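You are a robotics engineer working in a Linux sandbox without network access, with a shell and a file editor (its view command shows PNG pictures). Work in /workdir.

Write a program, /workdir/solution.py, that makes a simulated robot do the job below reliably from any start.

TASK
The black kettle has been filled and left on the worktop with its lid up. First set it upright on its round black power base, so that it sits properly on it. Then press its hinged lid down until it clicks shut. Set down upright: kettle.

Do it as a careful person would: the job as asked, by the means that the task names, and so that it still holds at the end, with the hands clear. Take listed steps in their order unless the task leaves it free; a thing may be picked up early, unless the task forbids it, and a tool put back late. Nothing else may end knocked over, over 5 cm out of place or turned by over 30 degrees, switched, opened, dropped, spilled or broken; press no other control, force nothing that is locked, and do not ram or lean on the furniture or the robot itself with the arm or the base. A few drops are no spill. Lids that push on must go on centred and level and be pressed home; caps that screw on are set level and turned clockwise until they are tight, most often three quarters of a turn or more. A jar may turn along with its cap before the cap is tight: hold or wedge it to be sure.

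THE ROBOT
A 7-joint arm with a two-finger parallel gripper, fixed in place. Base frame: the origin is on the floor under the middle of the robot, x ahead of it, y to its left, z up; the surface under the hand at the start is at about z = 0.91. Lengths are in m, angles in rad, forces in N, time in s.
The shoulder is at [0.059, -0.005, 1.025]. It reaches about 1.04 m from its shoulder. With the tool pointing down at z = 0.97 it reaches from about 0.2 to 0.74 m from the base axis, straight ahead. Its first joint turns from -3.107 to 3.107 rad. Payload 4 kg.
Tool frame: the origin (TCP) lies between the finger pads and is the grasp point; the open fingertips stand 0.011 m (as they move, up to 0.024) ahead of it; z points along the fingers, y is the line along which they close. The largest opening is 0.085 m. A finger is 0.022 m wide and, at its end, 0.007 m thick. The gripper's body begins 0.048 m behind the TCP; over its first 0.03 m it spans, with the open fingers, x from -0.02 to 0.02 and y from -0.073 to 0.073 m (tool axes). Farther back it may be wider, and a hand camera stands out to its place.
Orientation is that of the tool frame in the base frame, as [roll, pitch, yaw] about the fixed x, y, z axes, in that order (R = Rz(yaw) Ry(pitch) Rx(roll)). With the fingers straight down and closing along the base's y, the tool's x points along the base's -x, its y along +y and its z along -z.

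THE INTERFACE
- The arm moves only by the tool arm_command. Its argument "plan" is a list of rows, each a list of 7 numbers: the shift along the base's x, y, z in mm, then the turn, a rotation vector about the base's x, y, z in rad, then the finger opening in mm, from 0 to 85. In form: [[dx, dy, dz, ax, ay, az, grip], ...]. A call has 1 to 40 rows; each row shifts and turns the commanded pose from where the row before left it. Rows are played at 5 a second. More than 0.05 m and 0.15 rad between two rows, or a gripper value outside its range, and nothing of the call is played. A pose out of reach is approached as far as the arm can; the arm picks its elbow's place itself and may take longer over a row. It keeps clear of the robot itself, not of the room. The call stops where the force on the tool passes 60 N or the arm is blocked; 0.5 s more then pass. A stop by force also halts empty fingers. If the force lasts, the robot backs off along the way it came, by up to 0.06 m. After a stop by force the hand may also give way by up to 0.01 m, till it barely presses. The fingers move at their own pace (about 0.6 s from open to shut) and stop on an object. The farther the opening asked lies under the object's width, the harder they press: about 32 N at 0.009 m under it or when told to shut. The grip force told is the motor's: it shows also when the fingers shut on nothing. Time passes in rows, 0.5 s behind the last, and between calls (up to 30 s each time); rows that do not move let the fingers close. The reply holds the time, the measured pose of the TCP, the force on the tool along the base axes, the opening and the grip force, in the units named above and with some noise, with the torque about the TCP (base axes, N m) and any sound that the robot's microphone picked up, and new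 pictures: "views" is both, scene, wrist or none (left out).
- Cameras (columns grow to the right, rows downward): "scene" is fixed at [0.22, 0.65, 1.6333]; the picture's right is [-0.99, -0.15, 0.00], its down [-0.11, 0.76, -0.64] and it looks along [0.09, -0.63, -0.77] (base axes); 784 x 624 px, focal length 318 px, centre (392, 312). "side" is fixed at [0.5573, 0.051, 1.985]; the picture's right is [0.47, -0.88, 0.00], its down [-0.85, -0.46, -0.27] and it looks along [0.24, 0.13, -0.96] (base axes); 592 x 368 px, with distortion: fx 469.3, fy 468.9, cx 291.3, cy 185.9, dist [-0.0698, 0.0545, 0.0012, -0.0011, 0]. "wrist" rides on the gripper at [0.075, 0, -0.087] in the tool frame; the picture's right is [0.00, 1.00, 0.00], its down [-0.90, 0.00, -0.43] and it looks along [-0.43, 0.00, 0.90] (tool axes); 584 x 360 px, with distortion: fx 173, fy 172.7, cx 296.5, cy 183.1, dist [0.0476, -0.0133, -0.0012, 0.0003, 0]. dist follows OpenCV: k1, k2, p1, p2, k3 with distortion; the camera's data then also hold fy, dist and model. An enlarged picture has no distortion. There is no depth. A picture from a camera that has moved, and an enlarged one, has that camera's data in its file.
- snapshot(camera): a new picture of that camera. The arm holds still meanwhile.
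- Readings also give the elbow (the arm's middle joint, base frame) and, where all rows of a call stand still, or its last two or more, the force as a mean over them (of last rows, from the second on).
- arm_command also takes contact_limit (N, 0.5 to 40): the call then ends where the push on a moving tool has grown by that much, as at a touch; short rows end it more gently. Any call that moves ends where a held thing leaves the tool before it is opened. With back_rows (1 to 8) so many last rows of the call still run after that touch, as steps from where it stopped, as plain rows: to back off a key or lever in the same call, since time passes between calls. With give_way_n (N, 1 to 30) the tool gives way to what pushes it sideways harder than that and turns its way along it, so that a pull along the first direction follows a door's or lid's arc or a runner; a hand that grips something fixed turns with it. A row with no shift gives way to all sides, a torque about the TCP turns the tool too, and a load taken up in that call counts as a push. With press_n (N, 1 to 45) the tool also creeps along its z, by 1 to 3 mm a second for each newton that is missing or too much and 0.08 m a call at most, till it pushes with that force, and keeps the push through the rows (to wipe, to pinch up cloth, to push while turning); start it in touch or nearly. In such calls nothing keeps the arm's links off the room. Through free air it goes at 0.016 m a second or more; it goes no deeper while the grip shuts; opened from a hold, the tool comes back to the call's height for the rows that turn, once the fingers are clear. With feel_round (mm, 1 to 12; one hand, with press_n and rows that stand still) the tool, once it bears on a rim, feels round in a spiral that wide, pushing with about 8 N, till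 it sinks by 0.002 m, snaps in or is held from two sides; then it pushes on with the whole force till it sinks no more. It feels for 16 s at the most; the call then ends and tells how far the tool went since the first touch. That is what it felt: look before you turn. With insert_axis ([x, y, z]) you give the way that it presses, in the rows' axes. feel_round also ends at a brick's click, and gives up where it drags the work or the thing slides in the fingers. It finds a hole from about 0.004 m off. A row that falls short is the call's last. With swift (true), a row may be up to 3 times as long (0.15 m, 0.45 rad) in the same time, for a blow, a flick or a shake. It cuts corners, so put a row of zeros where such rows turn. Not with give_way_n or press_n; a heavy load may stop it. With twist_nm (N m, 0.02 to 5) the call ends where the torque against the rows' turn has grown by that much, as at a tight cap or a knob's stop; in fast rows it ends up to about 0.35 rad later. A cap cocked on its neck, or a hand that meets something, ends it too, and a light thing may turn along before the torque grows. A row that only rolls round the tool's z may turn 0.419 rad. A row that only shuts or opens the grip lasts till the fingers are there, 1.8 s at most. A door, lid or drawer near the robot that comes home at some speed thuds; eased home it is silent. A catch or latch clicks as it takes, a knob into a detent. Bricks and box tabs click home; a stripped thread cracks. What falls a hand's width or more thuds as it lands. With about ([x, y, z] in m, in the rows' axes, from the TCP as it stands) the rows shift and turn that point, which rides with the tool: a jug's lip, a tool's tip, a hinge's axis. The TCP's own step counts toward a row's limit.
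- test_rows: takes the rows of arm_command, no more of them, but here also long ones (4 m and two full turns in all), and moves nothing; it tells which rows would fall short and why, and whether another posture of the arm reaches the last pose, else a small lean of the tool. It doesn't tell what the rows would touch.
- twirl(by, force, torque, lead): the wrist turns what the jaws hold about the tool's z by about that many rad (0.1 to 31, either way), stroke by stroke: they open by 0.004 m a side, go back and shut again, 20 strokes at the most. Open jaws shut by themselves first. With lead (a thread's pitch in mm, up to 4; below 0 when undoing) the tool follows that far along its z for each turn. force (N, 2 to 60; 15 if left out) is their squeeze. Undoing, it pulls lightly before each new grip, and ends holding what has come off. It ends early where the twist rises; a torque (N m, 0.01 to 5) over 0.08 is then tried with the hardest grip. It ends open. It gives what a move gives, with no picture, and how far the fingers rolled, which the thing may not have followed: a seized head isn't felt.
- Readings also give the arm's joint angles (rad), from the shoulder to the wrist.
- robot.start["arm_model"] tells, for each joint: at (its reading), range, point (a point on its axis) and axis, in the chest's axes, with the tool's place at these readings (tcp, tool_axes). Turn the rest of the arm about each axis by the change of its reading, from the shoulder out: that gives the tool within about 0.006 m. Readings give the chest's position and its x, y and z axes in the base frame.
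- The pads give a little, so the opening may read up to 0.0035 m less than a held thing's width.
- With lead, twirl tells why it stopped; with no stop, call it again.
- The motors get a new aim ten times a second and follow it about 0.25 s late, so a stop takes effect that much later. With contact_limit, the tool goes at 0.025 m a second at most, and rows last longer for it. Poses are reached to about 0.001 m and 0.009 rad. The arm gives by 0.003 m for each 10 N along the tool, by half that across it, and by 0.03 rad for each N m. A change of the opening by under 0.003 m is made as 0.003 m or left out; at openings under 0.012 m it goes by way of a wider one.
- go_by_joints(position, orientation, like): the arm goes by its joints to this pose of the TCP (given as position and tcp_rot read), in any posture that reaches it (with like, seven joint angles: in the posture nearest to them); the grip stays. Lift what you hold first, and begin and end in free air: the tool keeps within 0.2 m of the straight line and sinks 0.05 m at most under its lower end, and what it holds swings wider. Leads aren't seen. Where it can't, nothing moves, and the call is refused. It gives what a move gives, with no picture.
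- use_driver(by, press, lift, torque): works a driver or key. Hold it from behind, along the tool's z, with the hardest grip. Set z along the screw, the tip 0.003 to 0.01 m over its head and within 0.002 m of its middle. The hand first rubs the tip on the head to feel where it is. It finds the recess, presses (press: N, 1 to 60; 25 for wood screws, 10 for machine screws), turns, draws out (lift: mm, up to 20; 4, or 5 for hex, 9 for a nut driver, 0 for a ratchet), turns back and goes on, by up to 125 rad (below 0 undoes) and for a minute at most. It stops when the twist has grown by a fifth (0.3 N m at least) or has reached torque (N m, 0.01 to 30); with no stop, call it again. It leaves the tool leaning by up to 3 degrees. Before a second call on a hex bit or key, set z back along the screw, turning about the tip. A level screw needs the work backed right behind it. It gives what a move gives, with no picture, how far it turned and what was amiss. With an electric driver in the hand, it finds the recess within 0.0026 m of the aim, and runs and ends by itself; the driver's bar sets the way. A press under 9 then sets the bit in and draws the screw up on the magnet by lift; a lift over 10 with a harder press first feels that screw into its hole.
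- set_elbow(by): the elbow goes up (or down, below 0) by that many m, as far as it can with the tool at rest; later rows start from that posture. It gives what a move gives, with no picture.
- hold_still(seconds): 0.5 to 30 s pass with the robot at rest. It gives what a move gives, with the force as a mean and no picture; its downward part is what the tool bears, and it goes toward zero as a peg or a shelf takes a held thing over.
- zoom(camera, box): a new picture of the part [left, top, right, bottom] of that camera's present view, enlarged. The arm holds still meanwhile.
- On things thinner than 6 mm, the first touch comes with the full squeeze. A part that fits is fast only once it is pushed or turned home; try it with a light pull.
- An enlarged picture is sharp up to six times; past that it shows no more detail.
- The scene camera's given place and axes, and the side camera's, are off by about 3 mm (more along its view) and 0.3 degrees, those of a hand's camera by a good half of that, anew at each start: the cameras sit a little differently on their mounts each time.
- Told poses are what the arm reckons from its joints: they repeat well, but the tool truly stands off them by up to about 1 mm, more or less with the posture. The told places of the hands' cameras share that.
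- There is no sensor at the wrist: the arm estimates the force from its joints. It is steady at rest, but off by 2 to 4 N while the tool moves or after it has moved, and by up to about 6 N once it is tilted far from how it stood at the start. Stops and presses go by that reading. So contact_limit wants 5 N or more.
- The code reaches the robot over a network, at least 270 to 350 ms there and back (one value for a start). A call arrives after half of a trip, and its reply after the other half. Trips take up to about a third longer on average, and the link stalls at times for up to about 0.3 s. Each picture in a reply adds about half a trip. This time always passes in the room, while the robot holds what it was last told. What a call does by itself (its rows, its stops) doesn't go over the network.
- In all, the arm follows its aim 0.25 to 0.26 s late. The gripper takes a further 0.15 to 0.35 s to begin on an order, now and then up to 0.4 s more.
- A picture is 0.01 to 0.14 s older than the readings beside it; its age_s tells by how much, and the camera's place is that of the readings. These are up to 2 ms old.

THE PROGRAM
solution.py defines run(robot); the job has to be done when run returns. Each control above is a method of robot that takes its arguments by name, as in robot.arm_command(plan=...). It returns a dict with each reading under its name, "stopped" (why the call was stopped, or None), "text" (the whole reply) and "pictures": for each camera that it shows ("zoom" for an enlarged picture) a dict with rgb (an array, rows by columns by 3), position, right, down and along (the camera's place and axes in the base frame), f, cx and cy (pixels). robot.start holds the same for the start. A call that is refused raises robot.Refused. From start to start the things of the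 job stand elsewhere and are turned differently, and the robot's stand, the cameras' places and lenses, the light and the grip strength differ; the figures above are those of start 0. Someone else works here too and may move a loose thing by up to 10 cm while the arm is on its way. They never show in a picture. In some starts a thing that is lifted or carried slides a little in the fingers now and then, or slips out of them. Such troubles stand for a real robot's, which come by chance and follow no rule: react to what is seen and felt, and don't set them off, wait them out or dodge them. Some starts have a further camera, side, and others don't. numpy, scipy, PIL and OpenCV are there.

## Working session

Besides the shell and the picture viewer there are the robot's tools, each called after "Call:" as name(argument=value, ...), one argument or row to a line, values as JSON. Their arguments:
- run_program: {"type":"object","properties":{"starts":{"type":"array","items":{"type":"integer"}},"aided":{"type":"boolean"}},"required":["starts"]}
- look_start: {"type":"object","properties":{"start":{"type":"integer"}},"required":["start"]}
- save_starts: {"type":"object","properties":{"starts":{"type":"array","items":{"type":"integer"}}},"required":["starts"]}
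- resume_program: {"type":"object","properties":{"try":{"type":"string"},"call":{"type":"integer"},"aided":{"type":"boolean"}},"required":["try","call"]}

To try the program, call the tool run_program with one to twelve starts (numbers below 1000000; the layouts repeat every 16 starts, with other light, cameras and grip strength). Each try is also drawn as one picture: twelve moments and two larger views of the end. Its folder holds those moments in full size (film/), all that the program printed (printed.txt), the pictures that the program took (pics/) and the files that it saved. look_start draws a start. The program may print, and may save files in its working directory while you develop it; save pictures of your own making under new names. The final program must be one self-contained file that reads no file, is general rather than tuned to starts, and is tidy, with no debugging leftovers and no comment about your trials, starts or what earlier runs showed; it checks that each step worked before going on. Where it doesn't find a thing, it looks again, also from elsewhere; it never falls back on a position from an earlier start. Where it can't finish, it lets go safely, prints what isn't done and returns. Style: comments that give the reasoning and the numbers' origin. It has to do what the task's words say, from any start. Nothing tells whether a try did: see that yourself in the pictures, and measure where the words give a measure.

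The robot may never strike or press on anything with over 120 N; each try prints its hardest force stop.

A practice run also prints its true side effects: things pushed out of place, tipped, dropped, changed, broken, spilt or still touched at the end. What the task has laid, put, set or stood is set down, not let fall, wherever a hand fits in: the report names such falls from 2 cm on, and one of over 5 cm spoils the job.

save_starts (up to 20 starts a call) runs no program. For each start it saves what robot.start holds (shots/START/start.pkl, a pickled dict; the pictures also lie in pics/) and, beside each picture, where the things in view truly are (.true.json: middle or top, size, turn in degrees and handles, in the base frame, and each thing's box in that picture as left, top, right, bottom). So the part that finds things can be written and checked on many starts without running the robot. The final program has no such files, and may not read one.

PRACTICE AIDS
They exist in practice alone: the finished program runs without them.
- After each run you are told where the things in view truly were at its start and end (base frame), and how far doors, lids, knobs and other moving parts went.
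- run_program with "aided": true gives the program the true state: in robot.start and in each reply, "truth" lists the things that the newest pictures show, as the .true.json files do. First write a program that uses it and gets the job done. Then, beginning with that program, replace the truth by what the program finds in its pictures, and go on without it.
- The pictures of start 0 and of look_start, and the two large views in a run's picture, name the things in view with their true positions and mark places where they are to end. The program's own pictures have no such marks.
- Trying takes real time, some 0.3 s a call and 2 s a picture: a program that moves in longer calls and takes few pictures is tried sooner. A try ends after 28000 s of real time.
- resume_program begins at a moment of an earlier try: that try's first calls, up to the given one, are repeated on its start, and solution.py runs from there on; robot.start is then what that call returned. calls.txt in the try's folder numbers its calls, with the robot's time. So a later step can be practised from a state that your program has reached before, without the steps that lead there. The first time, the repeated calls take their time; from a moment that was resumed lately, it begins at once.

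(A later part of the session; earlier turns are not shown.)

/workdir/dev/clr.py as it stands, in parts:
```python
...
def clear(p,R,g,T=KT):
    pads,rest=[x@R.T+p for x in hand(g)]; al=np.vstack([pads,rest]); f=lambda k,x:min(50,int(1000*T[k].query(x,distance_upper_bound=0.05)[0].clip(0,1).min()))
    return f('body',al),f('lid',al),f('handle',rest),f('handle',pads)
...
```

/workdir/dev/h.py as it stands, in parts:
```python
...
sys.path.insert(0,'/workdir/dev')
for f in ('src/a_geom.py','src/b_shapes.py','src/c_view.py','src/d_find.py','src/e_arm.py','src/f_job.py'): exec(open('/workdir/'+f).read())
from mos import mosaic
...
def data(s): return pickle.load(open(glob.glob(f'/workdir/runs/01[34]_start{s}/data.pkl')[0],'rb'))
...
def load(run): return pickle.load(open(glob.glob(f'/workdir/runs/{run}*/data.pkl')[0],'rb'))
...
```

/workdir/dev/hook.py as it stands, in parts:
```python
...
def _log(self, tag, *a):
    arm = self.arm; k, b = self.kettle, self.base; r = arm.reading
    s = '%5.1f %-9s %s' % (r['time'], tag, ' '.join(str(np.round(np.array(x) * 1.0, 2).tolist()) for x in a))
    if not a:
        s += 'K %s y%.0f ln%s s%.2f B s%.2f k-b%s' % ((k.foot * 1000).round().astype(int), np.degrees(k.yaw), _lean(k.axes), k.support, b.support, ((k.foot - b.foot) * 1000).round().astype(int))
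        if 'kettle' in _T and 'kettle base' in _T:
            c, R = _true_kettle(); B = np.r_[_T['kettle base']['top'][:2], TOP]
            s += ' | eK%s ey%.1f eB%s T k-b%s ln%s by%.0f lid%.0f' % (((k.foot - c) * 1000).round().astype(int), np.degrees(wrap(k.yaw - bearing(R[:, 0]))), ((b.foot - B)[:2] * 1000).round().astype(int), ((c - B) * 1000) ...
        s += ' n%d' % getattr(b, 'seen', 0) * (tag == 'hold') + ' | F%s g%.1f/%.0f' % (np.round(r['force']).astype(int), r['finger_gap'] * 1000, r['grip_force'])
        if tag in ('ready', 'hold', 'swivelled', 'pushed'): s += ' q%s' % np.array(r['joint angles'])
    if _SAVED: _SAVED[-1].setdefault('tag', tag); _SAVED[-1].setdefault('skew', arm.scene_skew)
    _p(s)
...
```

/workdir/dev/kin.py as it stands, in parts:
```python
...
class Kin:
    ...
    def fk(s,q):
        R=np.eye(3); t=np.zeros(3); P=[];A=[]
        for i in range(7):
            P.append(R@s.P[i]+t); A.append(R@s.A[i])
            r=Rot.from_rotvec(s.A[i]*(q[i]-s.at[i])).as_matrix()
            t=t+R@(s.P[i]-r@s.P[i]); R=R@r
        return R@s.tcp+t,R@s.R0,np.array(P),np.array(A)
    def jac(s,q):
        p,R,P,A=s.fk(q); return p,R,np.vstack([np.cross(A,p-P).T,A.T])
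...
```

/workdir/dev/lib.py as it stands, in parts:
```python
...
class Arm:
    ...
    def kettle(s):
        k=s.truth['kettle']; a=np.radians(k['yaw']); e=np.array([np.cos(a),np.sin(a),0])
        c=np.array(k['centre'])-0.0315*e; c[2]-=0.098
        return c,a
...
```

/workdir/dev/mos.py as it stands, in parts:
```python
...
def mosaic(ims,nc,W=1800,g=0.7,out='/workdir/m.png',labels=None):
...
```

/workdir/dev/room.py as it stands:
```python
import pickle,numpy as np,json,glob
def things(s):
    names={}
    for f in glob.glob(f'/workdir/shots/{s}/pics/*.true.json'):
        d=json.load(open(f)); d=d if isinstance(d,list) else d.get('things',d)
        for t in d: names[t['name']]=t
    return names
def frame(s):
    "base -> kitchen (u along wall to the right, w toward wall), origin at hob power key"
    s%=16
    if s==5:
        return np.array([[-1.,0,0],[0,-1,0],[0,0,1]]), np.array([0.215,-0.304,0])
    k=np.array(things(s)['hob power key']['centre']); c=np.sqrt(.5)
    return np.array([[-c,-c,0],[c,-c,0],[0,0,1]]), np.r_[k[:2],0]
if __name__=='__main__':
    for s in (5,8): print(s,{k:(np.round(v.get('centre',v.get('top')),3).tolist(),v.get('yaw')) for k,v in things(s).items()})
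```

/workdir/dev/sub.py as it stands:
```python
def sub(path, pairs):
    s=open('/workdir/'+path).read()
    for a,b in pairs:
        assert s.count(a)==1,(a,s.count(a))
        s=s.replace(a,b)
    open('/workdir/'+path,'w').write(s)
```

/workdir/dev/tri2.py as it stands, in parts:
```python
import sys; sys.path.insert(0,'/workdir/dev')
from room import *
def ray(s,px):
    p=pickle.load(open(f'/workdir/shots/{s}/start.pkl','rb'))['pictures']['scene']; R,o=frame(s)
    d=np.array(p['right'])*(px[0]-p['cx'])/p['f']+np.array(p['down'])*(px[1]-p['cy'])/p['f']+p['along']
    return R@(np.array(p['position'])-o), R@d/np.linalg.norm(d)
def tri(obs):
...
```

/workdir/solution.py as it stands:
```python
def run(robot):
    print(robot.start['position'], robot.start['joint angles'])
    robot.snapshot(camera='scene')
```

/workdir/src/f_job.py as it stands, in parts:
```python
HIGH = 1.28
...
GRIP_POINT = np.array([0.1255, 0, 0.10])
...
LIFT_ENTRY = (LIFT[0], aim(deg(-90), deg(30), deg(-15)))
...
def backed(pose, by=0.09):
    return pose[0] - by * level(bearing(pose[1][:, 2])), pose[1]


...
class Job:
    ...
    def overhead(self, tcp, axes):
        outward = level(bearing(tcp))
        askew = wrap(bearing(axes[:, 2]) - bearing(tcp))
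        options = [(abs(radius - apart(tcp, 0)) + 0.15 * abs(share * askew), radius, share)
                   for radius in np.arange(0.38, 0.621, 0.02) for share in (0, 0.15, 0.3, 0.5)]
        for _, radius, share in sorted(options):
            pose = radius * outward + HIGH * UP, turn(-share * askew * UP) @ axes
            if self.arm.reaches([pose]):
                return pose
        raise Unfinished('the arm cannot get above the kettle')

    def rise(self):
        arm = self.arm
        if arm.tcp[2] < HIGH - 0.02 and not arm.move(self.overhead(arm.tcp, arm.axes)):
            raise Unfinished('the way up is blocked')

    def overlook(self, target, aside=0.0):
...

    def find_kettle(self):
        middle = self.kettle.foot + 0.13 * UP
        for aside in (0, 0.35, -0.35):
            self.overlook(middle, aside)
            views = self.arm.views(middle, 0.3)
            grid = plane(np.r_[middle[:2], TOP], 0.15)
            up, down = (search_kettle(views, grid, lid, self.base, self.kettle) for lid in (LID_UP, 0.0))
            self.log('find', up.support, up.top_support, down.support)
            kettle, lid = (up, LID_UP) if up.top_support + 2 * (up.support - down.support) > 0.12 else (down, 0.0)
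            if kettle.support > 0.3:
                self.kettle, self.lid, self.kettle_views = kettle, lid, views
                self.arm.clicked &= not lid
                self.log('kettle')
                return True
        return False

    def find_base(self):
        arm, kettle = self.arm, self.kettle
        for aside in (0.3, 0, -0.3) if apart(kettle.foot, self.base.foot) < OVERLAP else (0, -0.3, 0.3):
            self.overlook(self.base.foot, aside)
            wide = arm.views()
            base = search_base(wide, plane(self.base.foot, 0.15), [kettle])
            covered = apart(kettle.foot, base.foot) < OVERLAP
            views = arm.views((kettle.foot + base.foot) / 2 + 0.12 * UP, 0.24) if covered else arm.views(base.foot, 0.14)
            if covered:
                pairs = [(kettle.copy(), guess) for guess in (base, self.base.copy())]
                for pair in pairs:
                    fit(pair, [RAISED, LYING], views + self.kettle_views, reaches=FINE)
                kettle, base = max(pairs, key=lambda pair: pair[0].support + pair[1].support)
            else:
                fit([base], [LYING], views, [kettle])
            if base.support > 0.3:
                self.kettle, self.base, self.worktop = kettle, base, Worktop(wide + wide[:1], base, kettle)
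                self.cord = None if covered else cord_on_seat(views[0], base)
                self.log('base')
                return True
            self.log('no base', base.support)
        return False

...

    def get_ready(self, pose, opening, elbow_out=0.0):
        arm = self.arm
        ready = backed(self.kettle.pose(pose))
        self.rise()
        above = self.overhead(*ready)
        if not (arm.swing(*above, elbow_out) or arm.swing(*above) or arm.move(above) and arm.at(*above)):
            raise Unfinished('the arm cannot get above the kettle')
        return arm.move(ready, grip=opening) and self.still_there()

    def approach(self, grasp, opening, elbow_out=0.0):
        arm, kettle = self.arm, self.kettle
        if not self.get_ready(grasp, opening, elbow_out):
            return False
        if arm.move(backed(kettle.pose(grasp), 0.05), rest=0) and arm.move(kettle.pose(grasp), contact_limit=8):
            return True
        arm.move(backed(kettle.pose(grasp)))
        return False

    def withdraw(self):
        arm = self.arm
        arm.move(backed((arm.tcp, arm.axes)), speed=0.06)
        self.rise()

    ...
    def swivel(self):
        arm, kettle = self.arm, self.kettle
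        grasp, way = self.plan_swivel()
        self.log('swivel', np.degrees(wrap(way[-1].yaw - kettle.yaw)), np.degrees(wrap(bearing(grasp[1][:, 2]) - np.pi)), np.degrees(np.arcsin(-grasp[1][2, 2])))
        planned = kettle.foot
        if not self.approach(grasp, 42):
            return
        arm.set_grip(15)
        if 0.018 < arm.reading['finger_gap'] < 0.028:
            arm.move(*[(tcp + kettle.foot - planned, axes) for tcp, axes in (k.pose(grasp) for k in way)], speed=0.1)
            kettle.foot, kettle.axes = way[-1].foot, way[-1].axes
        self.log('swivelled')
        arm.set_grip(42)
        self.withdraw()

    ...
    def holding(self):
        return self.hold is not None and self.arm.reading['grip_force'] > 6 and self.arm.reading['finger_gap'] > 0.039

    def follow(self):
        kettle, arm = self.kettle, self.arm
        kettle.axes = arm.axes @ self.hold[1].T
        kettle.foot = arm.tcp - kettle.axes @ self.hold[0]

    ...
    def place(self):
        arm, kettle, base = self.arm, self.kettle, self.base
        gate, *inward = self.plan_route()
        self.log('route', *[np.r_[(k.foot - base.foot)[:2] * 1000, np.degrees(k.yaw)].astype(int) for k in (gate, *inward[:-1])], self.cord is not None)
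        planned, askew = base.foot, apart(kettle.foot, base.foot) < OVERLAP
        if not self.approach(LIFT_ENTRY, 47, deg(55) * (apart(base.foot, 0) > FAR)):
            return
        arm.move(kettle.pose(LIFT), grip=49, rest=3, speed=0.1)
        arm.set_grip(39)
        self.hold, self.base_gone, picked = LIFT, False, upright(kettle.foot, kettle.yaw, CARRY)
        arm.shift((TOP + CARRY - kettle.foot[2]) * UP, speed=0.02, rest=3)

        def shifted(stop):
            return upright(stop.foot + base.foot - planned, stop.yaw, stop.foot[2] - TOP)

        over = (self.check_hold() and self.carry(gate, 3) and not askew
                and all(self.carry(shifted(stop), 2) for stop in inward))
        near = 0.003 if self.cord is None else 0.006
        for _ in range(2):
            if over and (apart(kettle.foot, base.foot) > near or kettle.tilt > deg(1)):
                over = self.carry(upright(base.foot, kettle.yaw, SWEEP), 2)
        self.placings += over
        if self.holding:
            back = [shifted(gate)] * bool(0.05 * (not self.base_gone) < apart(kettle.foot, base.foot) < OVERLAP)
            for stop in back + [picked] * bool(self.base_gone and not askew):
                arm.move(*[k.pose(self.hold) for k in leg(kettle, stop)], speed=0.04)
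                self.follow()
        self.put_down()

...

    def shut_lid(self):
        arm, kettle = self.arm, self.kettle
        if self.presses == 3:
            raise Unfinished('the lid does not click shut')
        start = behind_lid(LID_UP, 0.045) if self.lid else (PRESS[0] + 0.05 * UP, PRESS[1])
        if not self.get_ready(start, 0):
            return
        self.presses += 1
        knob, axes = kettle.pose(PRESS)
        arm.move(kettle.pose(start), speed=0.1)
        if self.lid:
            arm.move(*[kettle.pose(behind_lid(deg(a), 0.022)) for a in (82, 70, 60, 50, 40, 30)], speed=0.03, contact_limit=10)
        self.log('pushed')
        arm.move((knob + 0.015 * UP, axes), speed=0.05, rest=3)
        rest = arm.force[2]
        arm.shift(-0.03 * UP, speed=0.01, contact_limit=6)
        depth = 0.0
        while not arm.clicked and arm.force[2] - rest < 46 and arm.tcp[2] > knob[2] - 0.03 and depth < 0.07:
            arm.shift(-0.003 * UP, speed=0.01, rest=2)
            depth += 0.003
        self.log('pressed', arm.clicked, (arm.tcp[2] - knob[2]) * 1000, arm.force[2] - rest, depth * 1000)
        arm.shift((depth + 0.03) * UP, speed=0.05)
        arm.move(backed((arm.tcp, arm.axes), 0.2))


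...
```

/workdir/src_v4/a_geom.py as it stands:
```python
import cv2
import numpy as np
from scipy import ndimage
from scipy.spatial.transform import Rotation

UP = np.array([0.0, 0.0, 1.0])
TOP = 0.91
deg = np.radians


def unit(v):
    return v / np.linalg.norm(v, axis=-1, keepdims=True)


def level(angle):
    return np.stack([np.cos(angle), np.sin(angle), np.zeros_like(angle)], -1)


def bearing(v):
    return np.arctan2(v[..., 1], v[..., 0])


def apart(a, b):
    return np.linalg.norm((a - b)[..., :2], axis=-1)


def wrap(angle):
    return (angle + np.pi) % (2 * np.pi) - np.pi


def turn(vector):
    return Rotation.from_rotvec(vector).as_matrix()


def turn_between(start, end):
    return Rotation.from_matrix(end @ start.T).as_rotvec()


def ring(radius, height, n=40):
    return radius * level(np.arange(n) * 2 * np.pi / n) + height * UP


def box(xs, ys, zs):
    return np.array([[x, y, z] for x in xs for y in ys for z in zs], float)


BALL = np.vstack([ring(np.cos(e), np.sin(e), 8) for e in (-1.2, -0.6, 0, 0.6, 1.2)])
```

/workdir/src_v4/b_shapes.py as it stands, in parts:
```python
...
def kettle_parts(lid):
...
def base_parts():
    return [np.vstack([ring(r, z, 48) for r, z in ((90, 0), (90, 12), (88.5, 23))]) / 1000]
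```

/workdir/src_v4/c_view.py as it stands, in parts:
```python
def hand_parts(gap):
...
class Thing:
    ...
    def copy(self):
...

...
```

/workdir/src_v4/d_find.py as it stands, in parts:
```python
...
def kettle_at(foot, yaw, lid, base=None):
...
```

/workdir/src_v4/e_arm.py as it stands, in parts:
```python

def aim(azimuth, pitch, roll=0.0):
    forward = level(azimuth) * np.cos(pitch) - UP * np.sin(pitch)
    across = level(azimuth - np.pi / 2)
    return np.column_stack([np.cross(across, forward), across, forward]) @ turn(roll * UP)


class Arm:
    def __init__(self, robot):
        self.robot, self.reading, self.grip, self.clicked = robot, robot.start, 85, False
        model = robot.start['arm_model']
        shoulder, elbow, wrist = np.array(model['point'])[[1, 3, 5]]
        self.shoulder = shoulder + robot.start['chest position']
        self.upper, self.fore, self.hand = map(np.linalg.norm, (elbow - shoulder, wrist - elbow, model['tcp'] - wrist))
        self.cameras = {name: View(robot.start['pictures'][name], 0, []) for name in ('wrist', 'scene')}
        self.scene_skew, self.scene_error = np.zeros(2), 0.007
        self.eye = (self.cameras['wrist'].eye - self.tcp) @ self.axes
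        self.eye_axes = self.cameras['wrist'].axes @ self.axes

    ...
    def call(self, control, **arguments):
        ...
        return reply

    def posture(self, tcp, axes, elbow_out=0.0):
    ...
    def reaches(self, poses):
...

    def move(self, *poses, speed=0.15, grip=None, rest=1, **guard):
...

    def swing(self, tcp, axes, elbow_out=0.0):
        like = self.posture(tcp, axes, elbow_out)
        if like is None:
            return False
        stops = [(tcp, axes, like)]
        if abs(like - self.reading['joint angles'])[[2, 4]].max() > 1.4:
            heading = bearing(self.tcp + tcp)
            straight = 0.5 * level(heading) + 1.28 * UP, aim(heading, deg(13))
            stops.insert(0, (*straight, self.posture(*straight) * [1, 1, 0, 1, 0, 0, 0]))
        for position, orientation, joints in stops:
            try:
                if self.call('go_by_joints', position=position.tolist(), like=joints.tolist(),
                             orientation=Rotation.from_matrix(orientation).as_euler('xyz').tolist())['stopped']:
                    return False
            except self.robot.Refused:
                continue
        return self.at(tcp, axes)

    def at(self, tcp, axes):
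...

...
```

View /workdir/m.png

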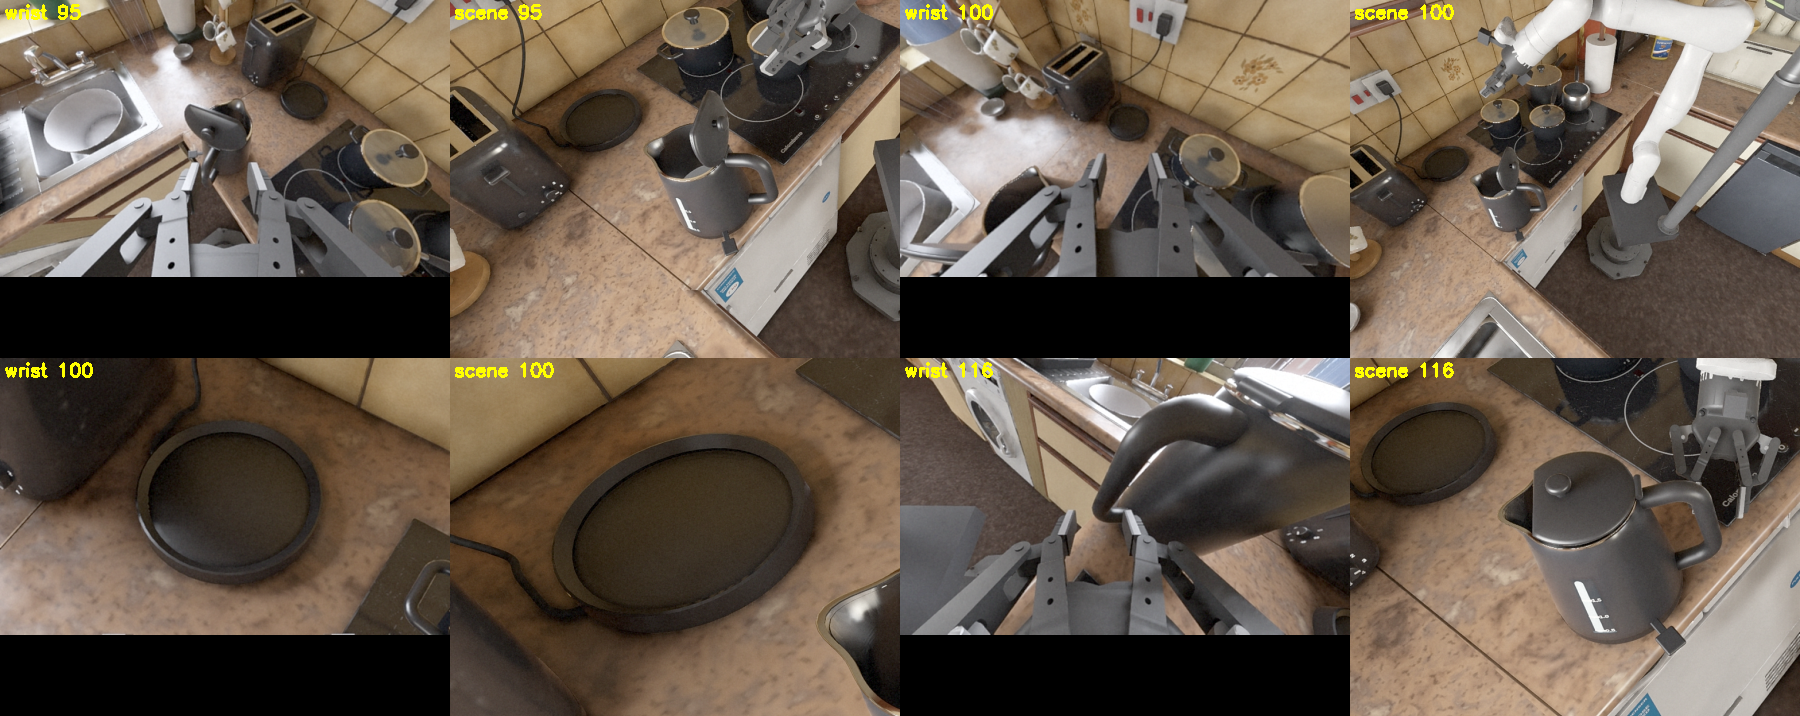

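```bash
cd /workdir && cat > dev/sim.py <<'E'
"""offline kinematic run of the job's motions; reports least clearances"""
import sys,pickle,types,glob; sys.path.insert(0,'/workdir/dev')
import numpy as np
from kin import Kin
import room
src=''.join(open(f).read() for f in sorted(glob.glob('/workdir/src/[a-f]_*.py')))
exec(src)
from scipy.spatial import ConvexHull,cKDTree
def dense(p,s):
    H=ConvexHull(p,qhull_options='QJ'); out=[]
    for a,b,c in p[H.simplices]:
        n=int(max(np.linalg.norm(a-b),np.linalg.norm(a-c),np.linalg.norm(b-c))/s)+1
        i,j=np.mgrid[:n+1,:n+1]; m=i+j<=n; out.append(a+np.outer(i[m]/n,b-a)+np.outer(j[m]/n,c-a))
    out=np.vstack(out); return out[np.unique(np.round(out/s*1.2),axis=0,return_index=True)[1]]
KT={l:cKDTree(np.vstack([dense(p,0.005) for p in kettle_parts(l)])) for l in (LID_UP,0.0)}
HP={}
def hp(g):
    g=round(g/10)*10
    if g not in HP: HP[g]=np.vstack([dense(p,0.015) for p in hand_parts(g/1000)])
    return HP[g]
BOX=dict(cupb=([-0.78,0.265,1.425],[-0.165,0.6,2.2]),hood=([-0.17,0.125,1.555],[0.45,0.6,1.8]),cupb2=([0.44,0.265,1.425],[1.2,0.6,2.2]),wall=([-2,0.585,0],[2,1,3]),
 toaster=([-0.61,0.30,0.9],[-0.45,0.54,1.10]),stew=([-0.13,0.30,0.9],[0.11,0.47,1.055]),sauce=([0.0,0.12,0.9],[0.17,0.28,1.045]),roll=([0.44,0.15,0.9],[0.6,0.32,1.21]),mugs=([-0.85,0.28,0.9],[-0.66,0.46,1.22]),top=([-2,-0.03,0.5],[2,0.6,0.915]))
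class Refused(Exception): pass
class Fake:
    Refused=Refused
    def __init__(s,layout):
        s.start=pickle.load(open(f'/workdir/shots/{layout}/start.pkl','rb')); s.k=Kin(s.start['arm_model'],np.array(s.start['chest position'])); s.q=np.array(s.start['joint angles']); s.g=85; s.F=room.frame(layout)
        s.worst={}; s.tag=''; s.job=None; s.swings=0; s.short=0
    def reply(s):
        p,R,P,A=s.k.fk(s.q)
        return {'position':p,'tcp_rot':Rotation.from_matrix(R).as_euler('xyz'),'joint angles':s.q.copy(),'force':[0,0,0],'text':'heard click' if s.job.presses else '','stopped':None,'finger_gap':0.023 if s.g==15 else 0.044 if s.g==39 else s.g/1000,'grip_force':20,'elbow':P[3],'time':0}
    def check(s,kind):
        p,R,P,A=s.k.fk(s.q); h=hp(s.g)@R.T+p
        c=np.vstack([np.linspace(P[1],P[3],8),np.linspace(P[3],P[5],8),np.linspace(P[5],P[6],4)]); rad=np.r_[np.zeros(len(h)),[0.05]*20]
        pts=np.vstack([h,c]); K=(pts-s.F[1])@s.F[0].T
        fn=[f for f in names() if f in('survey','find_kettle','find_base','get_ready','withdraw','place','swivel','shut_lid','draw_in','rise','carry','approach','put_down')]
        tag='/'.join(fn[::-1])+':'+kind
        def note(n,d):
            if d<s.worst.get(n,(9,))[0]: s.worst[n]=(d,tag)
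        for n,(lo,hi) in BOX.items():
            e=np.maximum(np.array(lo)-K,K-np.array(hi)); d=np.linalg.norm(np.maximum(e,0),axis=1)+np.minimum(e.max(1),0)
            note(n,(d-rad).min())
        if fn[0] in('survey','find_kettle','find_base','get_ready','draw_in','rise'):
            k=s.true; note('kettle',(KT[s.lid].query((pts-k.foot)@k.axes,distance_upper_bound=0.2)[0]-rad).min())
        note('limit',(np.minimum(s.q-s.k.lim[:,0],s.k.lim[:,1]-s.q)).min()/4)
    def solve(s,p,R,q,drift=0.0,n=8):
        for it in range(n):
            pp,RR,J=s.k.jac(q); e=np.r_[p-pp,Rotation.from_matrix(R@RR.T).as_rotvec()]
            if it and np.abs(e).max()<3e-4: break
            Jp=J.T@np.linalg.inv(J@J.T+1e-4*np.eye(6)); lim=np.maximum(np.abs(q)-s.k.lim[:,1]+0.15,0)*np.sign(q)
            dq=Jp@e+(np.eye(7)-Jp@J)@(-drift*q*[0,0,1,0,0,0,0]-lim)*(it==0); q=q+dq*min(1,0.3/np.abs(dq).max())
        return q,np.abs(e).max()
    def arm_command(s,plan,**kw):
        p,R,_,_=s.k.fk(s.q)
        for i,r in enumerate(plan):
            if kw.get('contact_limit') in (9,6) and i>len(plan)*(0.15 if kw['contact_limit']==9 else 0.5): break
            p=p+np.array(r[:3])/1000; R=turn(r[3:6])@R; s.g=r[6]
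            if not any(r[:6]): continue
            s.q,e=s.solve(p,R,s.q,0.03); s.short=max(s.short,e); s.check('rows')
        return s.reply()
    def go_by_joints(s,position,orientation,like):
        q1,e=s.solve(np.array(position),Rotation.from_euler('xyz',orientation).as_matrix(),np.array(like),n=60); s.swings+=1
        for q in np.linspace(s.q,q1,int(np.abs(q1-s.q).max()/0.08)+2): s.q=q; s.check('swing')
        return s.reply()
def names():
    f=sys._getframe(); out=[]
    while f: out.append(f.f_code.co_name); f=f.f_back
    return out
class Top:
    def __init__(s,F): s.F=F
    def clearance(s,pts):
        K=((pts-s.F[1])@s.F[0].T)[...,:2]; out=np.minimum(0.585-K[...,1],K[...,1]+0.03); out=np.minimum(out,-0.13-K[...,0]+0*out)
        lo,hi=BOX['toaster']; e=np.maximum(np.array(lo[:2])-K,K-np.array(hi[:2]))
        return np.minimum(out,np.linalg.norm(np.maximum(e,0),axis=-1)+np.minimum(e.max(-1),0))
def simulate(layout,dyaw=0.0,dk=(0,0),db=(0,0)):
    T=room.things(layout); r=Fake(layout); yaw=deg(T['kettle']['yaw'])
    foot=np.r_[T['kettle']['centre'][:2],TOP]-0.0315*level(yaw)+np.r_[dk,0]; b=T['kettle base']; B=np.r_[(b.get('top') or b['centre'])[:2],TOP]+np.r_[db,0]
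    r.true=kettle_at(foot,yaw+dyaw,LID_UP); r.lid=LID_UP
    class J(Job):
        def __init__(s,robot): Job0.__init__(s,robot); r.job=s
        def survey(s): s.overlook(0.75*level(deg(-10))+TOP*UP); s.kettle=r.true; s.base=Thing(base_parts(),B,np.eye(3))
        def find_kettle(s):
            r.lid=s.lid=0.0 if s.presses else LID_UP
            s.overlook(s.kettle.foot+0.13*UP); return True
        def find_base(s):
            s.overlook(s.base.foot,0.3*(apart(s.kettle.foot,B)<OVERLAP)); s.worktop=Top(r.F); return True
        def still_there(s): return True
        def check_hold(s): s.follow(); s.base_gone=False; return True
        def put_down(s):
            s.kettle.foot[2]=TOP+SEAT; Job0.put_down(s); s.kettle.foot[2]=TOP+SEAT
        def shut_lid(s):
            Job0.shut_lid(s); r.lid=0.0
    out=[]; g=globals(); g['Job']=J; g['print']=lambda *a: out.append(' '.join(map(str,a)))
    try: run(r)
    finally: g['Job']=Job0; del g['print']
    bad={n:(round(d*1000),t) for n,(d,t) in r.worst.items() if d<(0.02 if n!='limit' else 0.0)}
    return '%2d %4.0f %s swings %d short %.3f %s'%(layout,np.degrees(dyaw),out[-1][:60] if out[-1][0]=='N' else '',r.swings,r.short,bad)
Job0=Job
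def one(a):
    try: return simulate(*a)
    except Exception as e:
        import traceback; return traceback.format_exc()
if __name__=='__main__':
    from multiprocessing import Pool
    if sys.argv[1]=='all': A=[(l,) for l in range(16)]
    elif sys.argv[1]=='rand':
        g=np.random.default_rng(int(sys.argv[3]) if len(sys.argv)>3 else 0); A=[(i%16,g.uniform(-np.pi,np.pi),g.uniform(-.04,.04,2),g.uniform(-.02,.02,2)) for i in range(int(sys.argv[2]))]
    else: A=[(int(x),) for x in sys.argv[1:]]
    for l in Pool(2).imap(one,A): print(l,flush=True)
E
export OMP_NUM_THREADS=1; time python3 dev/sim.py all
```

```text
 0    0  swings 10 short 0.000 {'stew': (7, 'place/put_down/put_down/withdraw:rows'), 'limit': (-1, 'draw_in:rows')}
 1    0  swings 13 short 0.000 {'cupb': (-11, 'swivel/approach/get_ready:rows'), 'hood': (-20, 'swivel/approach/get_ready:swing'), 'stew': (-20, 'place/put_down/put_down/withdraw:rows'), 'limit': (-4, 'draw_in:rows')}
 2    0  swings 10 short 0.000 {'hood': (-64, 'find_kettle:swing'), 'limit': (-6, 'place/put_down/put_down/withdraw:rows')}
 3    0  swings 10 short 0.000 {'limit': (-1, 'draw_in:rows')}
 4    0  swings 11 short 0.000 {'kettle': (1, 'place/approach/get_ready:swing'), 'limit': (-6, 'draw_in:rows')}
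 5    0  swings 11 short 0.000 {'limit': (-1, 'draw_in:rows'), 'kettle': (0, 'place/approach/get_ready:swing')}
 6    0  swings 14 short 0.000 {'limit': (-106, 'swivel:rows')}
 7    0  swings 14 short 0.000 {'kettle': (1, 'place/approach/get_ready:swing'), 'limit': (-54, 'draw_in:rows')}
 8    0  swings 12 short 0.000 {'limit': (-61, 'draw_in:rows')}
 9    0  swings 18 short 0.000 {'hood': (-16, 'swivel/approach/get_ready:swing'), 'stew': (6, 'swivel/approach/get_ready:rows'), 'kettle': (0, 'place/approach/get_ready:swing'), 'limit': (-21, 'draw_in:rows')}
10    0  swings 13 short 0.000 {'limit': (-58, 'draw_in:rows')}
11    0  swings 10 short 0.000 {'limit': (-58, 'draw_in:rows')}
12    0  swings 14 short 0.000 {'hood': (-6, 'swivel/approach/get_ready:swing'), 'limit': (-1, 'draw_in:rows')}
13    0  swings 11 short 0.000 {'stew': (12, 'place/put_down/put_down/withdraw:rows'), 'limit': (-23, 'draw_in:rows'), 'kettle': (1, 'place/approach/get_ready:swing')}
14    0  swings 11 short 0.000 {'limit': (-16, 'draw_in:rows')}
15    0  swings 14 short 0.000 {'limit': (-20, 'draw_in:rows')}
real	0m9.573s
user	0m18.026s
sys	0m0.167s
```

```bash
cd /workdir && grep -h -B1 REFUSED runs/03[89]*/log.txt | sed -E 's/ +/ /g' | grep -A0 -E 'REFUSED' | cut -c1-260
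```

```text
 REFUSED go_by_joints it found no way there; nothing moved [0.32, -0.27, 1.28] [-1.02, -0.49, 0.0, 1.91, -0.38, 0.76, 0.45]
--
 REFUSED go_by_joints it found no way there; nothing moved [0.33, -0.37, 1.28] [-1.1, -0.35, 0.0, 2.15, -0.0, 0.0, 0.0]
--
 REFUSED go_by_joints it found no way there; nothing moved [0.33, -0.37, 1.28] [-1.09, -0.35, 0.0, 2.15, -0.0, 0.0, 0.0]
--
 REFUSED go_by_joints it found no way there; nothing moved [0.61, -0.1, 1.28] [-0.18, -0.07, 0.0, 1.7, -0.04, 0.42, 0.04]
--
 REFUSED go_by_joints it found no way there; nothing moved [0.62, -0.07, 1.28] [-0.47, 0.01, 0.0, 1.75, -1.26, 0.72, 1.45]
 REFUSED go_by_joints it found no way there; nothing moved [0.62, -0.07, 1.28] [-0.47, 0.01, 0.0, 1.75, -1.26, 0.72, 1.45]
--
 REFUSED go_by_joints it found no way there; nothing moved [0.52, -0.06, 1.28] [-0.12, -0.29, 0.0, 1.88, -0.01, 0.47, 0.01]
```

```bash
cd /workdir && python3 - <<'E'
exec(open('dev/sub.py').read())
s=open('src/e_arm.py').read()
a=s.index('    def swing('); b=s.index('    def at(')
s=s[:a]+'''    def forward(self, joints):
        model, chest = self.robot.start['arm_model'], self.robot.start['chest position']
        tcp, axes = np.array(model['tcp']), np.array(model['tool_axes']).T
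        for i in reversed(range(7)):
            step = turn(np.multiply.outer(joints[..., i] - model['at'][i], model['axis'][i]))
            tcp, axes = model['point'][i] + (step @ (tcp - model['point'][i])[..., None])[..., 0], step @ axes
        return tcp + chest, axes

    def intrusion(self, tcp, axes):
        points = tcp[..., None, :] + self.bulk @ np.swapaxes(axes, -1, -2)
        height = points[..., 2]
        return np.maximum(FLOOR - height, height - np.interp(apart(points, 0), *CEILING)).max(-1).clip(0)

    def detour(self, goal):
        start = np.array(self.reading['joint angles'])
        low, high = np.array(self.robot.start['arm_model']['range']).T
        allowed = self.intrusion(*self.forward(np.array([start, goal]))).max() + 0.005
        for count in range(4):
            line = np.linspace(start, goal, count + 2)

            def stops(bends):
                return np.vstack([start, np.clip(line[1:-1] + bends.reshape(-1, 7), low + 0.05, high - 0.05), goal])

            def misfit(bends):
                way = stops(bends)
                return np.r_[self.intrusion(*self.forward(np.linspace(way[:-1], way[1:], 9).reshape(-1, 7))), 0.005 * bends]

            bends = least_squares(misfit, np.zeros(7 * count), max_nfev=25).x if count else np.zeros(0)
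            if misfit(bends)[:9 * (count + 1)].max() < allowed:
                return stops(bends)[1:]
        return []

    def swing(self, tcp, axes, elbow_out=0.0):
        like = self.posture(tcp, axes, elbow_out)
        way = [] if like is None else self.detour(like)
        for count, joints in enumerate(way, 1):
            position, orientation = (tcp, axes) if count == len(way) else self.forward(joints)
            try:
                if self.call('go_by_joints', position=position.tolist(), like=joints.tolist(),
                             orientation=Rotation.from_matrix(orientation).as_euler('xyz').tolist())['stopped']:
                    break
            except self.robot.Refused:
                break
        return self.at(tcp, axes)

'''+s[b:]
s=s.replace('''

def aim(''','''

FLOOR = 1.24
CEILING = (0.34, 0.38, 0.54, 0.60), (1.70, 1.53, 1.53, 1.41)


def aim(''',1)
s=s.replace('''        self.cameras = {''','''        self.bulk = np.vstack([*hand_parts(0.085), 0.055 * BALL - self.hand * UP])
        self.cameras = {''',1)
open('src/e_arm.py','w').write(s)
sub('src/a_geom.py',[("from scipy import ndimage\n","from scipy import ndimage\nfrom scipy.optimize import least_squares\n")])
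sub('src/f_job.py',[("""        options = [(abs(radius - apart(tcp, 0)) + 0.15 * abs(share * askew), radius, share)
                   for radius in np.arange(0.38, 0.621, 0.02) for share in (0, 0.15, 0.3, 0.5)]
        for _, radius, share in sorted(options):
            pose = radius * outward + HIGH * UP, turn(-share * askew * UP) @ axes
            if self.arm.reaches([pose]):
""","""        across = unit(np.cross(axes[:, 2], UP))
        options = [(abs(radius - apart(tcp, 0)) + 0.15 * abs(share * askew) + 0.05 * flatter, radius, share, flatter)
                   for radius in np.arange(0.38, 0.621, 0.02) for share in (0, 0.15, 0.3, 0.5)
                   for flatter in deg([0, 10, 20, 30, 40])]
        for _, radius, share, flatter in sorted(options):
            pose = radius * outward + HIGH * UP, turn(-share * askew * UP) @ turn(flatter * across) @ axes
            if not self.arm.intrusion(*pose) and self.arm.reaches([pose]):
""")])
sub('dev/sim.py',[("stew=([-0.13,0.30,0.9],[0.11,0.47,1.055]),sauce=([0.0,0.12,0.9],[0.17,0.28,1.045]),",""),
("        if fn[0] in(","""        for n,(c,rr,top) in dict(stew=((-0.011,0.381),0.085,1.025),stewknob=((-0.011,0.381),0.02,1.056),stewear=((-0.105,0.381),0.03,1.01),sauce=((0.095,0.197),0.079,1.015),sauceknob=((0.095,0.197),0.02,1.046)).items():
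            e=np.c_[np.linalg.norm(K[:,:2]-c,axis=1)-rr,K[:,2]-top]; note(n,(np.linalg.norm(np.maximum(e,0),axis=1)+np.minimum(e.max(1),0)-rad).min())
        if fn[0] in("""),
("        note('limit',","        if fn[0]!='draw_in': note('limit',")])
E
export OMP_NUM_THREADS=1; time python3 dev/sim.py all
```

```text
 0    0  swings 16 short 0.000 {'limit': (-1, 'survey:swing')}
 1    0  swings 19 short 0.000 {'cupb': (15, 'swivel/approach/get_ready:swing'), 'stew': (8, 'place/put_down/put_down/withdraw:rows'), 'stewknob': (19, 'place/put_down/put_down/withdraw:rows'), 'limit': (-1, 'survey:swing')}
 2    0  swings 14 short 0.000 {'hood': (5, 'find_kettle:swing'), 'limit': (-6, 'place/put_down/put_down/withdraw:rows')}
 3    0  swings 16 short 0.000 {'limit': (-1, 'survey:swing')}
 4    0  swings 17 short 0.000 {'limit': (-1, 'survey:swing')}
 5    0  swings 15 short 0.000 {'cupb': (14, 'shut_lid/shut_lid/get_ready:swing'), 'limit': (-1, 'survey:swing')}
 6    0  swings 22 short 0.000 {'limit': (-106, 'swivel:rows')}
 7    0  swings 17 short 0.000 {'limit': (-16, 'survey:swing')}
 8    0  swings 16 short 0.000 {'limit': (-1, 'survey:swing')}
 9    0  swings 26 short 0.000 {'limit': (-21, 'survey:swing')}
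10    0  swings 19 short 0.000 {'limit': (-1, 'survey:swing')}
11    0  swings 16 short 0.000 {'limit': (-1, 'survey:swing')}
12    0  swings 17 short 0.000 {'hood': (19, 'find_kettle:swing'), 'roll': (-8, 'find_kettle:swing'), 'sauceknob': (8, 'shut_lid/shut_lid:rows'), 'limit': (-1, 'survey:swing')}
13    0  swings 15 short 0.000 {'limit': (-23, 'survey:swing')}
14    0  swings 15 short 0.000 {'limit': (-2, 'survey:swing')}
15    0  swings 20 short 0.000 {'limit': (-20, 'survey:swing')}
real	0m13.548s
user	0m25.791s
sys	0m0.215s
```

```bash
cd /workdir && python3 - <<'E'
exec(open('dev/sub.py').read())
sub('dev/sim.py',[("s.swings+=1\n","s.swings+=1\n        if VERBOSE: sys.stdout.write('%s %s %s %s\\n'%([f for f in names() if f in('survey','find_kettle','find_base','get_ready')],s.q.round(1),q1.round(1),np.round(position,2)))\n"),("class Refused","import os; VERBOSE=os.environ.get('V')\nclass Refused")])
E
export OMP_NUM_THREADS=1; V=1 python3 dev/sim.py 12 | sed -E 's/ +/ /g'; V=1 python3 dev/sim.py 6 | sed -E 's/ +/ /g'
```

```text
['survey'] [-1.2 0.1 -1.5 1.1 0.1 2. 2.9] [-0.2 -0.4 0. 1.8 -0. 0.9 0.1] [ 0.44 -0.08 1.28]
['find_kettle'] [-0.2 -0.4 0. 1.8 -0. 0.9 0.1] [ 0.6 -0.5 0. 1.9 0.2 0.8 -0.3] [0.39 0.15 1.28]
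['find_base'] [ 0.6 -0.5 0. 1.9 0.2 0.8 -0.3] [-0. -0.3 0. 1.8 0. 0.8 0. ] [ 0.47 -0.03 1.28]
['get_ready'] [-0. -0.3 0. 1.8 0. 0.8 0. ] [-0.3 0.1 0. 1.5 -1. 1. 1.3] [0.62 0.07 1.28]
['find_kettle'] [ 2.2 0.3 1.4 1.5 0.7 1.3 -1.3] [ 1.4 0. 0.7 1.4 0.6 1.1 -1. ] [0.54 0.23 1.29]
['find_kettle'] [ 1.4 0. 0.7 1.4 0.6 1.1 -1. ] [ 0.6 -0.5 0. 1.8 0.2 0.9 -0.3] [0.39 0.16 1.28]
['find_base'] [ 0.6 -0.5 0. 1.8 0.2 0.9 -0.3] [-0. -0.3 0. 1.8 0. 0.8 0. ] [ 0.47 -0.03 1.28]
['get_ready'] [-0. -0.3 0. 1.8 0. 0.8 0. ] [-0.2 -0. 0.1 1.5 -0.7 1.2 1. ] [0.54 0.04 1.26]
['get_ready'] [-0.2 -0. 0.1 1.5 -0.7 1.2 1. ] [-0.4 0.3 0. 1.2 -1. 1.8 1.9] [0.51 0.11 1.28]
['find_kettle'] [-0.6 0.4 0.1 1.2 -1.3 1.6 1.9] [-0.3 -0. 0. 1.5 -0.6 1.1 0.9] [ 0.55 -0.01 1.27]
['find_kettle'] [-0.3 -0. 0. 1.5 -0.6 1.1 0.9] [-0. -0.4 0. 2. 0. 0.5 -0. ] [ 0.47 -0.03 1.28]
['find_base'] [-0. -0.4 0. 2. 0. 0.5 -0. ] [ 0.5 -0.3 0. 1.7 0.5 1. -0.7] [0.47 0.06 1.26]
['find_base'] [ 0.5 -0.3 0. 1.7 0.5 1. -0.7] [ 0.9 -0.1 0. 1.6 1. 1.4 -1.4] [0.46 0.11 1.28]
['find_kettle'] [ 2. -1.5 0.4 1.2 1.2 1.6 0.4] [ 1. -1. 0.3 1.6 0.6 1.2 0.2] [ 0.31 -0.11 1.43]
['find_kettle'] [ 1. -1. 0.3 1.6 0.6 1.2 0.2] [-0. -0.4 0. 2. 0. 0.5 -0. ] [ 0.47 -0.03 1.28]
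['find_base'] [-0. -0.4 0. 2. 0. 0.5 -0. ] [ 0.5 -0.3 0. 1.7 0.5 1. -0.7] [0.47 0.06 1.26]
['find_base'] [ 0.5 -0.3 0. 1.7 0.5 1. -0.7] [ 0.9 -0.1 0. 1.6 1. 1.4 -1.4] [0.46 0.11 1.28]
12 0 swings 17 short 0.000 {'hood': (19, 'find_kettle:swing'), 'roll': (-8, 'find_kettle:swing'), 'sauceknob': (8, 'shut_lid/shut_lid:rows'), 'limit': (-1, 'survey:swing')}
 6 0 swings 22 short 0.000 {'limit': (-106, 'swivel:rows')}
```

```bash
cd /workdir && python3 - <<'E'
exec(open('dev/sub.py').read())
sub('dev/sim.py',[("(-drift*q*[0,0,1,0,0,0,0]-lim)","(drift*np.r_[np.cross(A[:3],P[3]-P[:3])[:,2],0,0,0,0]-lim)"),("            if it and np.abs","            _,_,P,A=s.k.fk(q)\n            if it and np.abs"),("s.solve(p,R,s.q,0.03)","s.solve(p,R,s.q,0.6)"),
("if fn[0]!='draw_in': note('limit',","if fn[0] not in('draw_in','survey'): note('limit',")])
E
export OMP_NUM_THREADS=1; python3 dev/sim.py all; python3 dev/sim.py rand 96 | grep -v '{}'
```

```text
 0    0  swings 15 short 0.000 {}
 1    0  swings 19 short 0.000 {'cupb': (15, 'swivel/approach/get_ready:swing'), 'stew': (8, 'place/put_down/put_down/withdraw:rows'), 'stewknob': (19, 'place/put_down/put_down/withdraw:rows')}
 2    0  swings 14 short 0.000 {}
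 3    0  swings 16 short 0.000 {}
 4    0  swings 17 short 0.000 {}
 5    0  swings 15 short 0.000 {'cupb': (14, 'shut_lid/shut_lid/get_ready:swing')}
 6    0  swings 22 short 0.000 {'limit': (-105, 'swivel:rows')}
 7    0  swings 17 short 0.000 {'limit': (-5, 'place/carry:rows')}
 8    0  swings 16 short 0.000 {}
 9    0  swings 26 short 0.000 {}
10    0  swings 19 short 0.000 {}
11    0  swings 16 short 0.000 {}
12    0  swings 16 short 0.000 {'roll': (10, 'shut_lid/shut_lid/get_ready:rows')}
13    0  swings 15 short 0.000 {}
14    0  swings 15 short 0.000 {}
15    0  swings 20 short 0.000 {}
 5  -42  swings 16 short 0.000 {'cupb': (14, 'shut_lid/shut_lid/get_ready:swing')}
 9  140  swings 14 short 0.000 {'toaster': (11, 'place/put_down/put_down:rows'), 'limit': (-12, 'place/put_down/put_down/withdraw/rise:rows')}
11 -126  swings 12 short 0.000 {'toaster': (17, 'place/put_down/put_down:rows')}
12  -34  swings 20 short 0.000 {'roll': (10, 'shut_lid/shut_lid/get_ready:rows')}
13   62  swings 21 short 0.000 {'cupb': (15, 'shut_lid/shut_lid/get_ready:swing')}
 1   84  swings 21 short 0.000 {'cupb': (19, 'swivel/approach/get_ready:swing'), 'stew': (11, 'place/put_down/put_down/withdraw:rows'), 'limit': (-249, 'swivel/withdraw:rows')}
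 3  165  swings 26 short 0.000 {'limit': (-240, 'swivel/withdraw:rows')}
 6   41  swings 22 short 0.000 {'limit': (-294, 'swivel/withdraw:rows')}
 7    5  swings 18 short 0.000 {'limit': (-1, 'place/carry:rows')}
13  148  swings 21 short 0.000 {'kettle': (19, 'place/approach/get_ready:swing')}
 1  -69  swings 16 short 0.000 {'stew': (13, 'place/put_down/put_down/withdraw:rows')}
 3  112  swings 22 short 0.000 {'limit': (-203, 'swivel/withdraw:rows')}
 5 -120  swings 20 short 0.000 {'kettle': (18, 'swivel/approach/get_ready:rows')}
15   28  swings 14 short 0.000 {'limit': (-38, 'place/put_down/put_down/withdraw/rise:rows')}
 1   37  swings 19 short 0.000 {'stew': (12, 'place/put_down/put_down/withdraw:rows')}
 2  -43  swings 12 short 0.000 {'toaster': (17, 'place/put_down/put_down:rows')}
 5  -30  swings 15 short 0.000 {'cupb': (15, 'place/approach/get_ready:swing')}
 8    1  swings 12 short 0.000 {'toaster': (15, 'place/carry:rows')}
 9   73  swings 20 short 0.000 {'toaster': (5, 'place/put_down/put_down:rows'), 'kettle': (1, 'swivel/approach/get_ready:rows')}
 1  -62  swings 15 short 0.000 {'cupb': (16, 'find_kettle:swing'), 'stew': (8, 'place/put_down/put_down/withdraw:rows'), 'stewknob': (16, 'place/put_down/put_down/withdraw:rows')}
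 3  138  swings 25 short 0.000 {'toaster': (-16, 'swivel/approach:rows')}
 6  153  swings 14 short 0.000 {'toaster': (5, 'place/put_down/put_down:rows')}
12 -165  swings 13 short 0.000 {'limit': (-27, 'place:rows')}
15 -116  swings 19 short 0.000 {'limit': (-2, 'place/carry:rows')}
 3  121  swings 21 short 0.000 {'toaster': (13, 'swivel/approach:rows')}
 4   10  swings 17 short 0.000 {'cupb': (15, 'find_kettle:swing')}
 6  -31  swings 23 short 0.000 {'limit': (-103, 'swivel:rows')}
 7    7  swings 18 short 0.000 {'cupb': (20, 'place/approach/get_ready:swing'), 'limit': (-11, 'place/carry:rows')}
 9  123  swings 15 short 0.000 {'toaster': (12, 'place/put_down/put_down:rows')}
15   98  swings 13 short 0.000 {'limit': (-3, 'place:rows')}
```

```bash
cd /workdir/dev && cat h.py | head -20; cat > x4.py <<'E'
from clr import *
for name,(p,R),g in [('lift',LIFT_ENTRY,0.047)]+[('sw%d/%d'%(s,pt),(GRIP_POINT-0.006*aim(deg(180+s),deg(pt))[:,2],aim(deg(180+s),deg(pt))),0.042) for s,pt in ((-90,50),(-40,50),(0,25),(0,50),(100,40),(-80,25))]:
    t=level(bearing(R[:,2]))
    for slope in (0,0.4): print(name,slope,[clear(p-s*t+slope*s*UP,R,g) for s in (0,0.02,0.04,0.06,0.09)])
E
python3 x4.py
```

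```text
import sys,pickle,glob,time,json,copy
sys.path.insert(0,'/workdir/dev')
for f in ('src/a_geom.py','src/b_shapes.py','src/c_view.py','src/d_find.py','src/e_arm.py','src/f_job.py'): exec(open('/workdir/'+f).read())
from mos import mosaic
from kin import Kin
np.set_printoptions(precision=3,suppress=True,linewidth=200)
def data(s): return pickle.load(open(glob.glob(f'/workdir/runs/01[34]_start{s}/data.pkl')[0],'rb'))
def mkview(pic,cam,p,R,gap,q=None,K=None):
    parts=[x@R.T+p for x in hand_parts(gap)]
    if cam=='wrist': parts=parts[:5]
    elif K is not None:
        P=K.fk(q)[2]; ch=[p-0.26*R[:,2],P[5],P[3],P[1]]
        parts+=[np.vstack([a+0.065*BALL,b+0.065*BALL]) for a,b in zip(ch,ch[1:])]
    return View(pic,0.005 if cam=='wrist' else 0.007,parts)
def kin_of(s): return Kin(pickle.load(open(f'/workdir/shots/{s}/start.pkl','rb'))['arm_model'])
def dview(d,K): return mkview(d['pic'],d['cam'],d['p'],d['R'],d.get('gap',0.085),d['q'],K)
def tk(T):
    k=T['kettle']; a=deg(k['yaw']); c=np.array(k['centre'])-0.0315*level(a); c[2]=k['centre'][2]-0.098
    return Thing(kettle_parts(deg(T['kettle lid']['now'])),c,turn(a*UP))
def tb(T): return Thing(base_parts(),np.r_[T['kettle base']['top'][:2],0.91],np.eye(3))
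lift 0 [(6, 46, 4, 7), (13, 50, 15, 8), (20, 50, 33, 11), (27, 50, 50, 25), (44, 50, 50, 50)]
lift 0.4 [(6, 46, 4, 7), (14, 50, 15, 8), (22, 50, 32, 10), (30, 50, 50, 24), (47, 50, 50, 50)]
sw-90/50 0 [(7, 18, 6, 9), (15, 22, 17, 10), (25, 28, 33, 18), (32, 42, 50, 35), (49, 50, 50, 50)]
sw-90/50 0.4 [(7, 18, 6, 9), (16, 23, 16, 9), (26, 30, 33, 18), (34, 45, 50, 34), (50, 50, 50, 50)]
sw-40/50 0 [(23, 39, 8, 9), (40, 50, 18, 10), (50, 50, 35, 18), (50, 50, 50, 35), (50, 50, 50, 50)]
sw-40/50 0.4 [(23, 39, 8, 9), (41, 50, 19, 10), (50, 50, 36, 18), (50, 50, 50, 35), (50, 50, 50, 50)]
sw0/25 0 [(38, 50, 15, 10), (50, 50, 30, 10), (50, 50, 47, 18), (50, 50, 50, 34), (50, 50, 50, 50)]
sw0/25 0.4 [(38, 50, 15, 10), (50, 50, 30, 10), (50, 50, 49, 19), (50, 50, 50, 36), (50, 50, 50, 50)]
sw0/50 0 [(38, 44, 9, 10), (50, 50, 19, 10), (50, 50, 36, 18), (50, 50, 50, 35), (50, 50, 50, 50)]
sw0/50 0.4 [(38, 44, 9, 10), (50, 50, 20, 10), (50, 50, 37, 19), (50, 50, 50, 35), (50, 50, 50, 50)]
sw100/40 0 [(1, 11, 8, 9), (7, 16, 21, 10), (14, 33, 38, 18), (23, 44, 50, 34), (35, 50, 50, 50)]
sw100/40 0.4 [(1, 11, 8, 9), (8, 16, 20, 9), (16, 32, 37, 18), (25, 44, 50, 33), (38, 50, 50, 50)]
sw-80/25 0 [(19, 50, 12, 9), (25, 50, 27, 9), (32, 50, 46, 18), (43, 50, 50, 34), (50, 50, 50, 50)]
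sw-80/25 0.4 [(19, 50, 12, 9), (25, 50, 27, 9), (34, 50, 45, 18), (46, 50, 50, 34), (50, 50, 50, 50)]
```

```bash
cd /workdir && python3 - <<'E'
exec(open('dev/sub.py').read())
sub('src/f_job.py',[("        arm.move(backed((arm.tcp, arm.axes)), speed=0.06)\n        self.rise()","        arm.move(backed((arm.tcp + 0.035 * UP, arm.axes)), speed=0.06)\n        self.rise()")])
E
cd dev; python3 - <<'E'
from h import *
ims=[];L=[]
for r in ('039_start112','039_start109','039_start114','039_start110'):
    D=pickle.load(open(f'/workdir/runs/{r}/data.pkl','rb'))
    i=[k for k,d in enumerate(D) if d.get('tag')=='base'][0]
    for d in D[i-1:i+1]: ims.append(d['pic']['rgb'][:,:,::-1].copy()); L.append(r[9:]+d['cam'])
mosaic(ims,4,labels=L)
E
```

```text
(no output)
```

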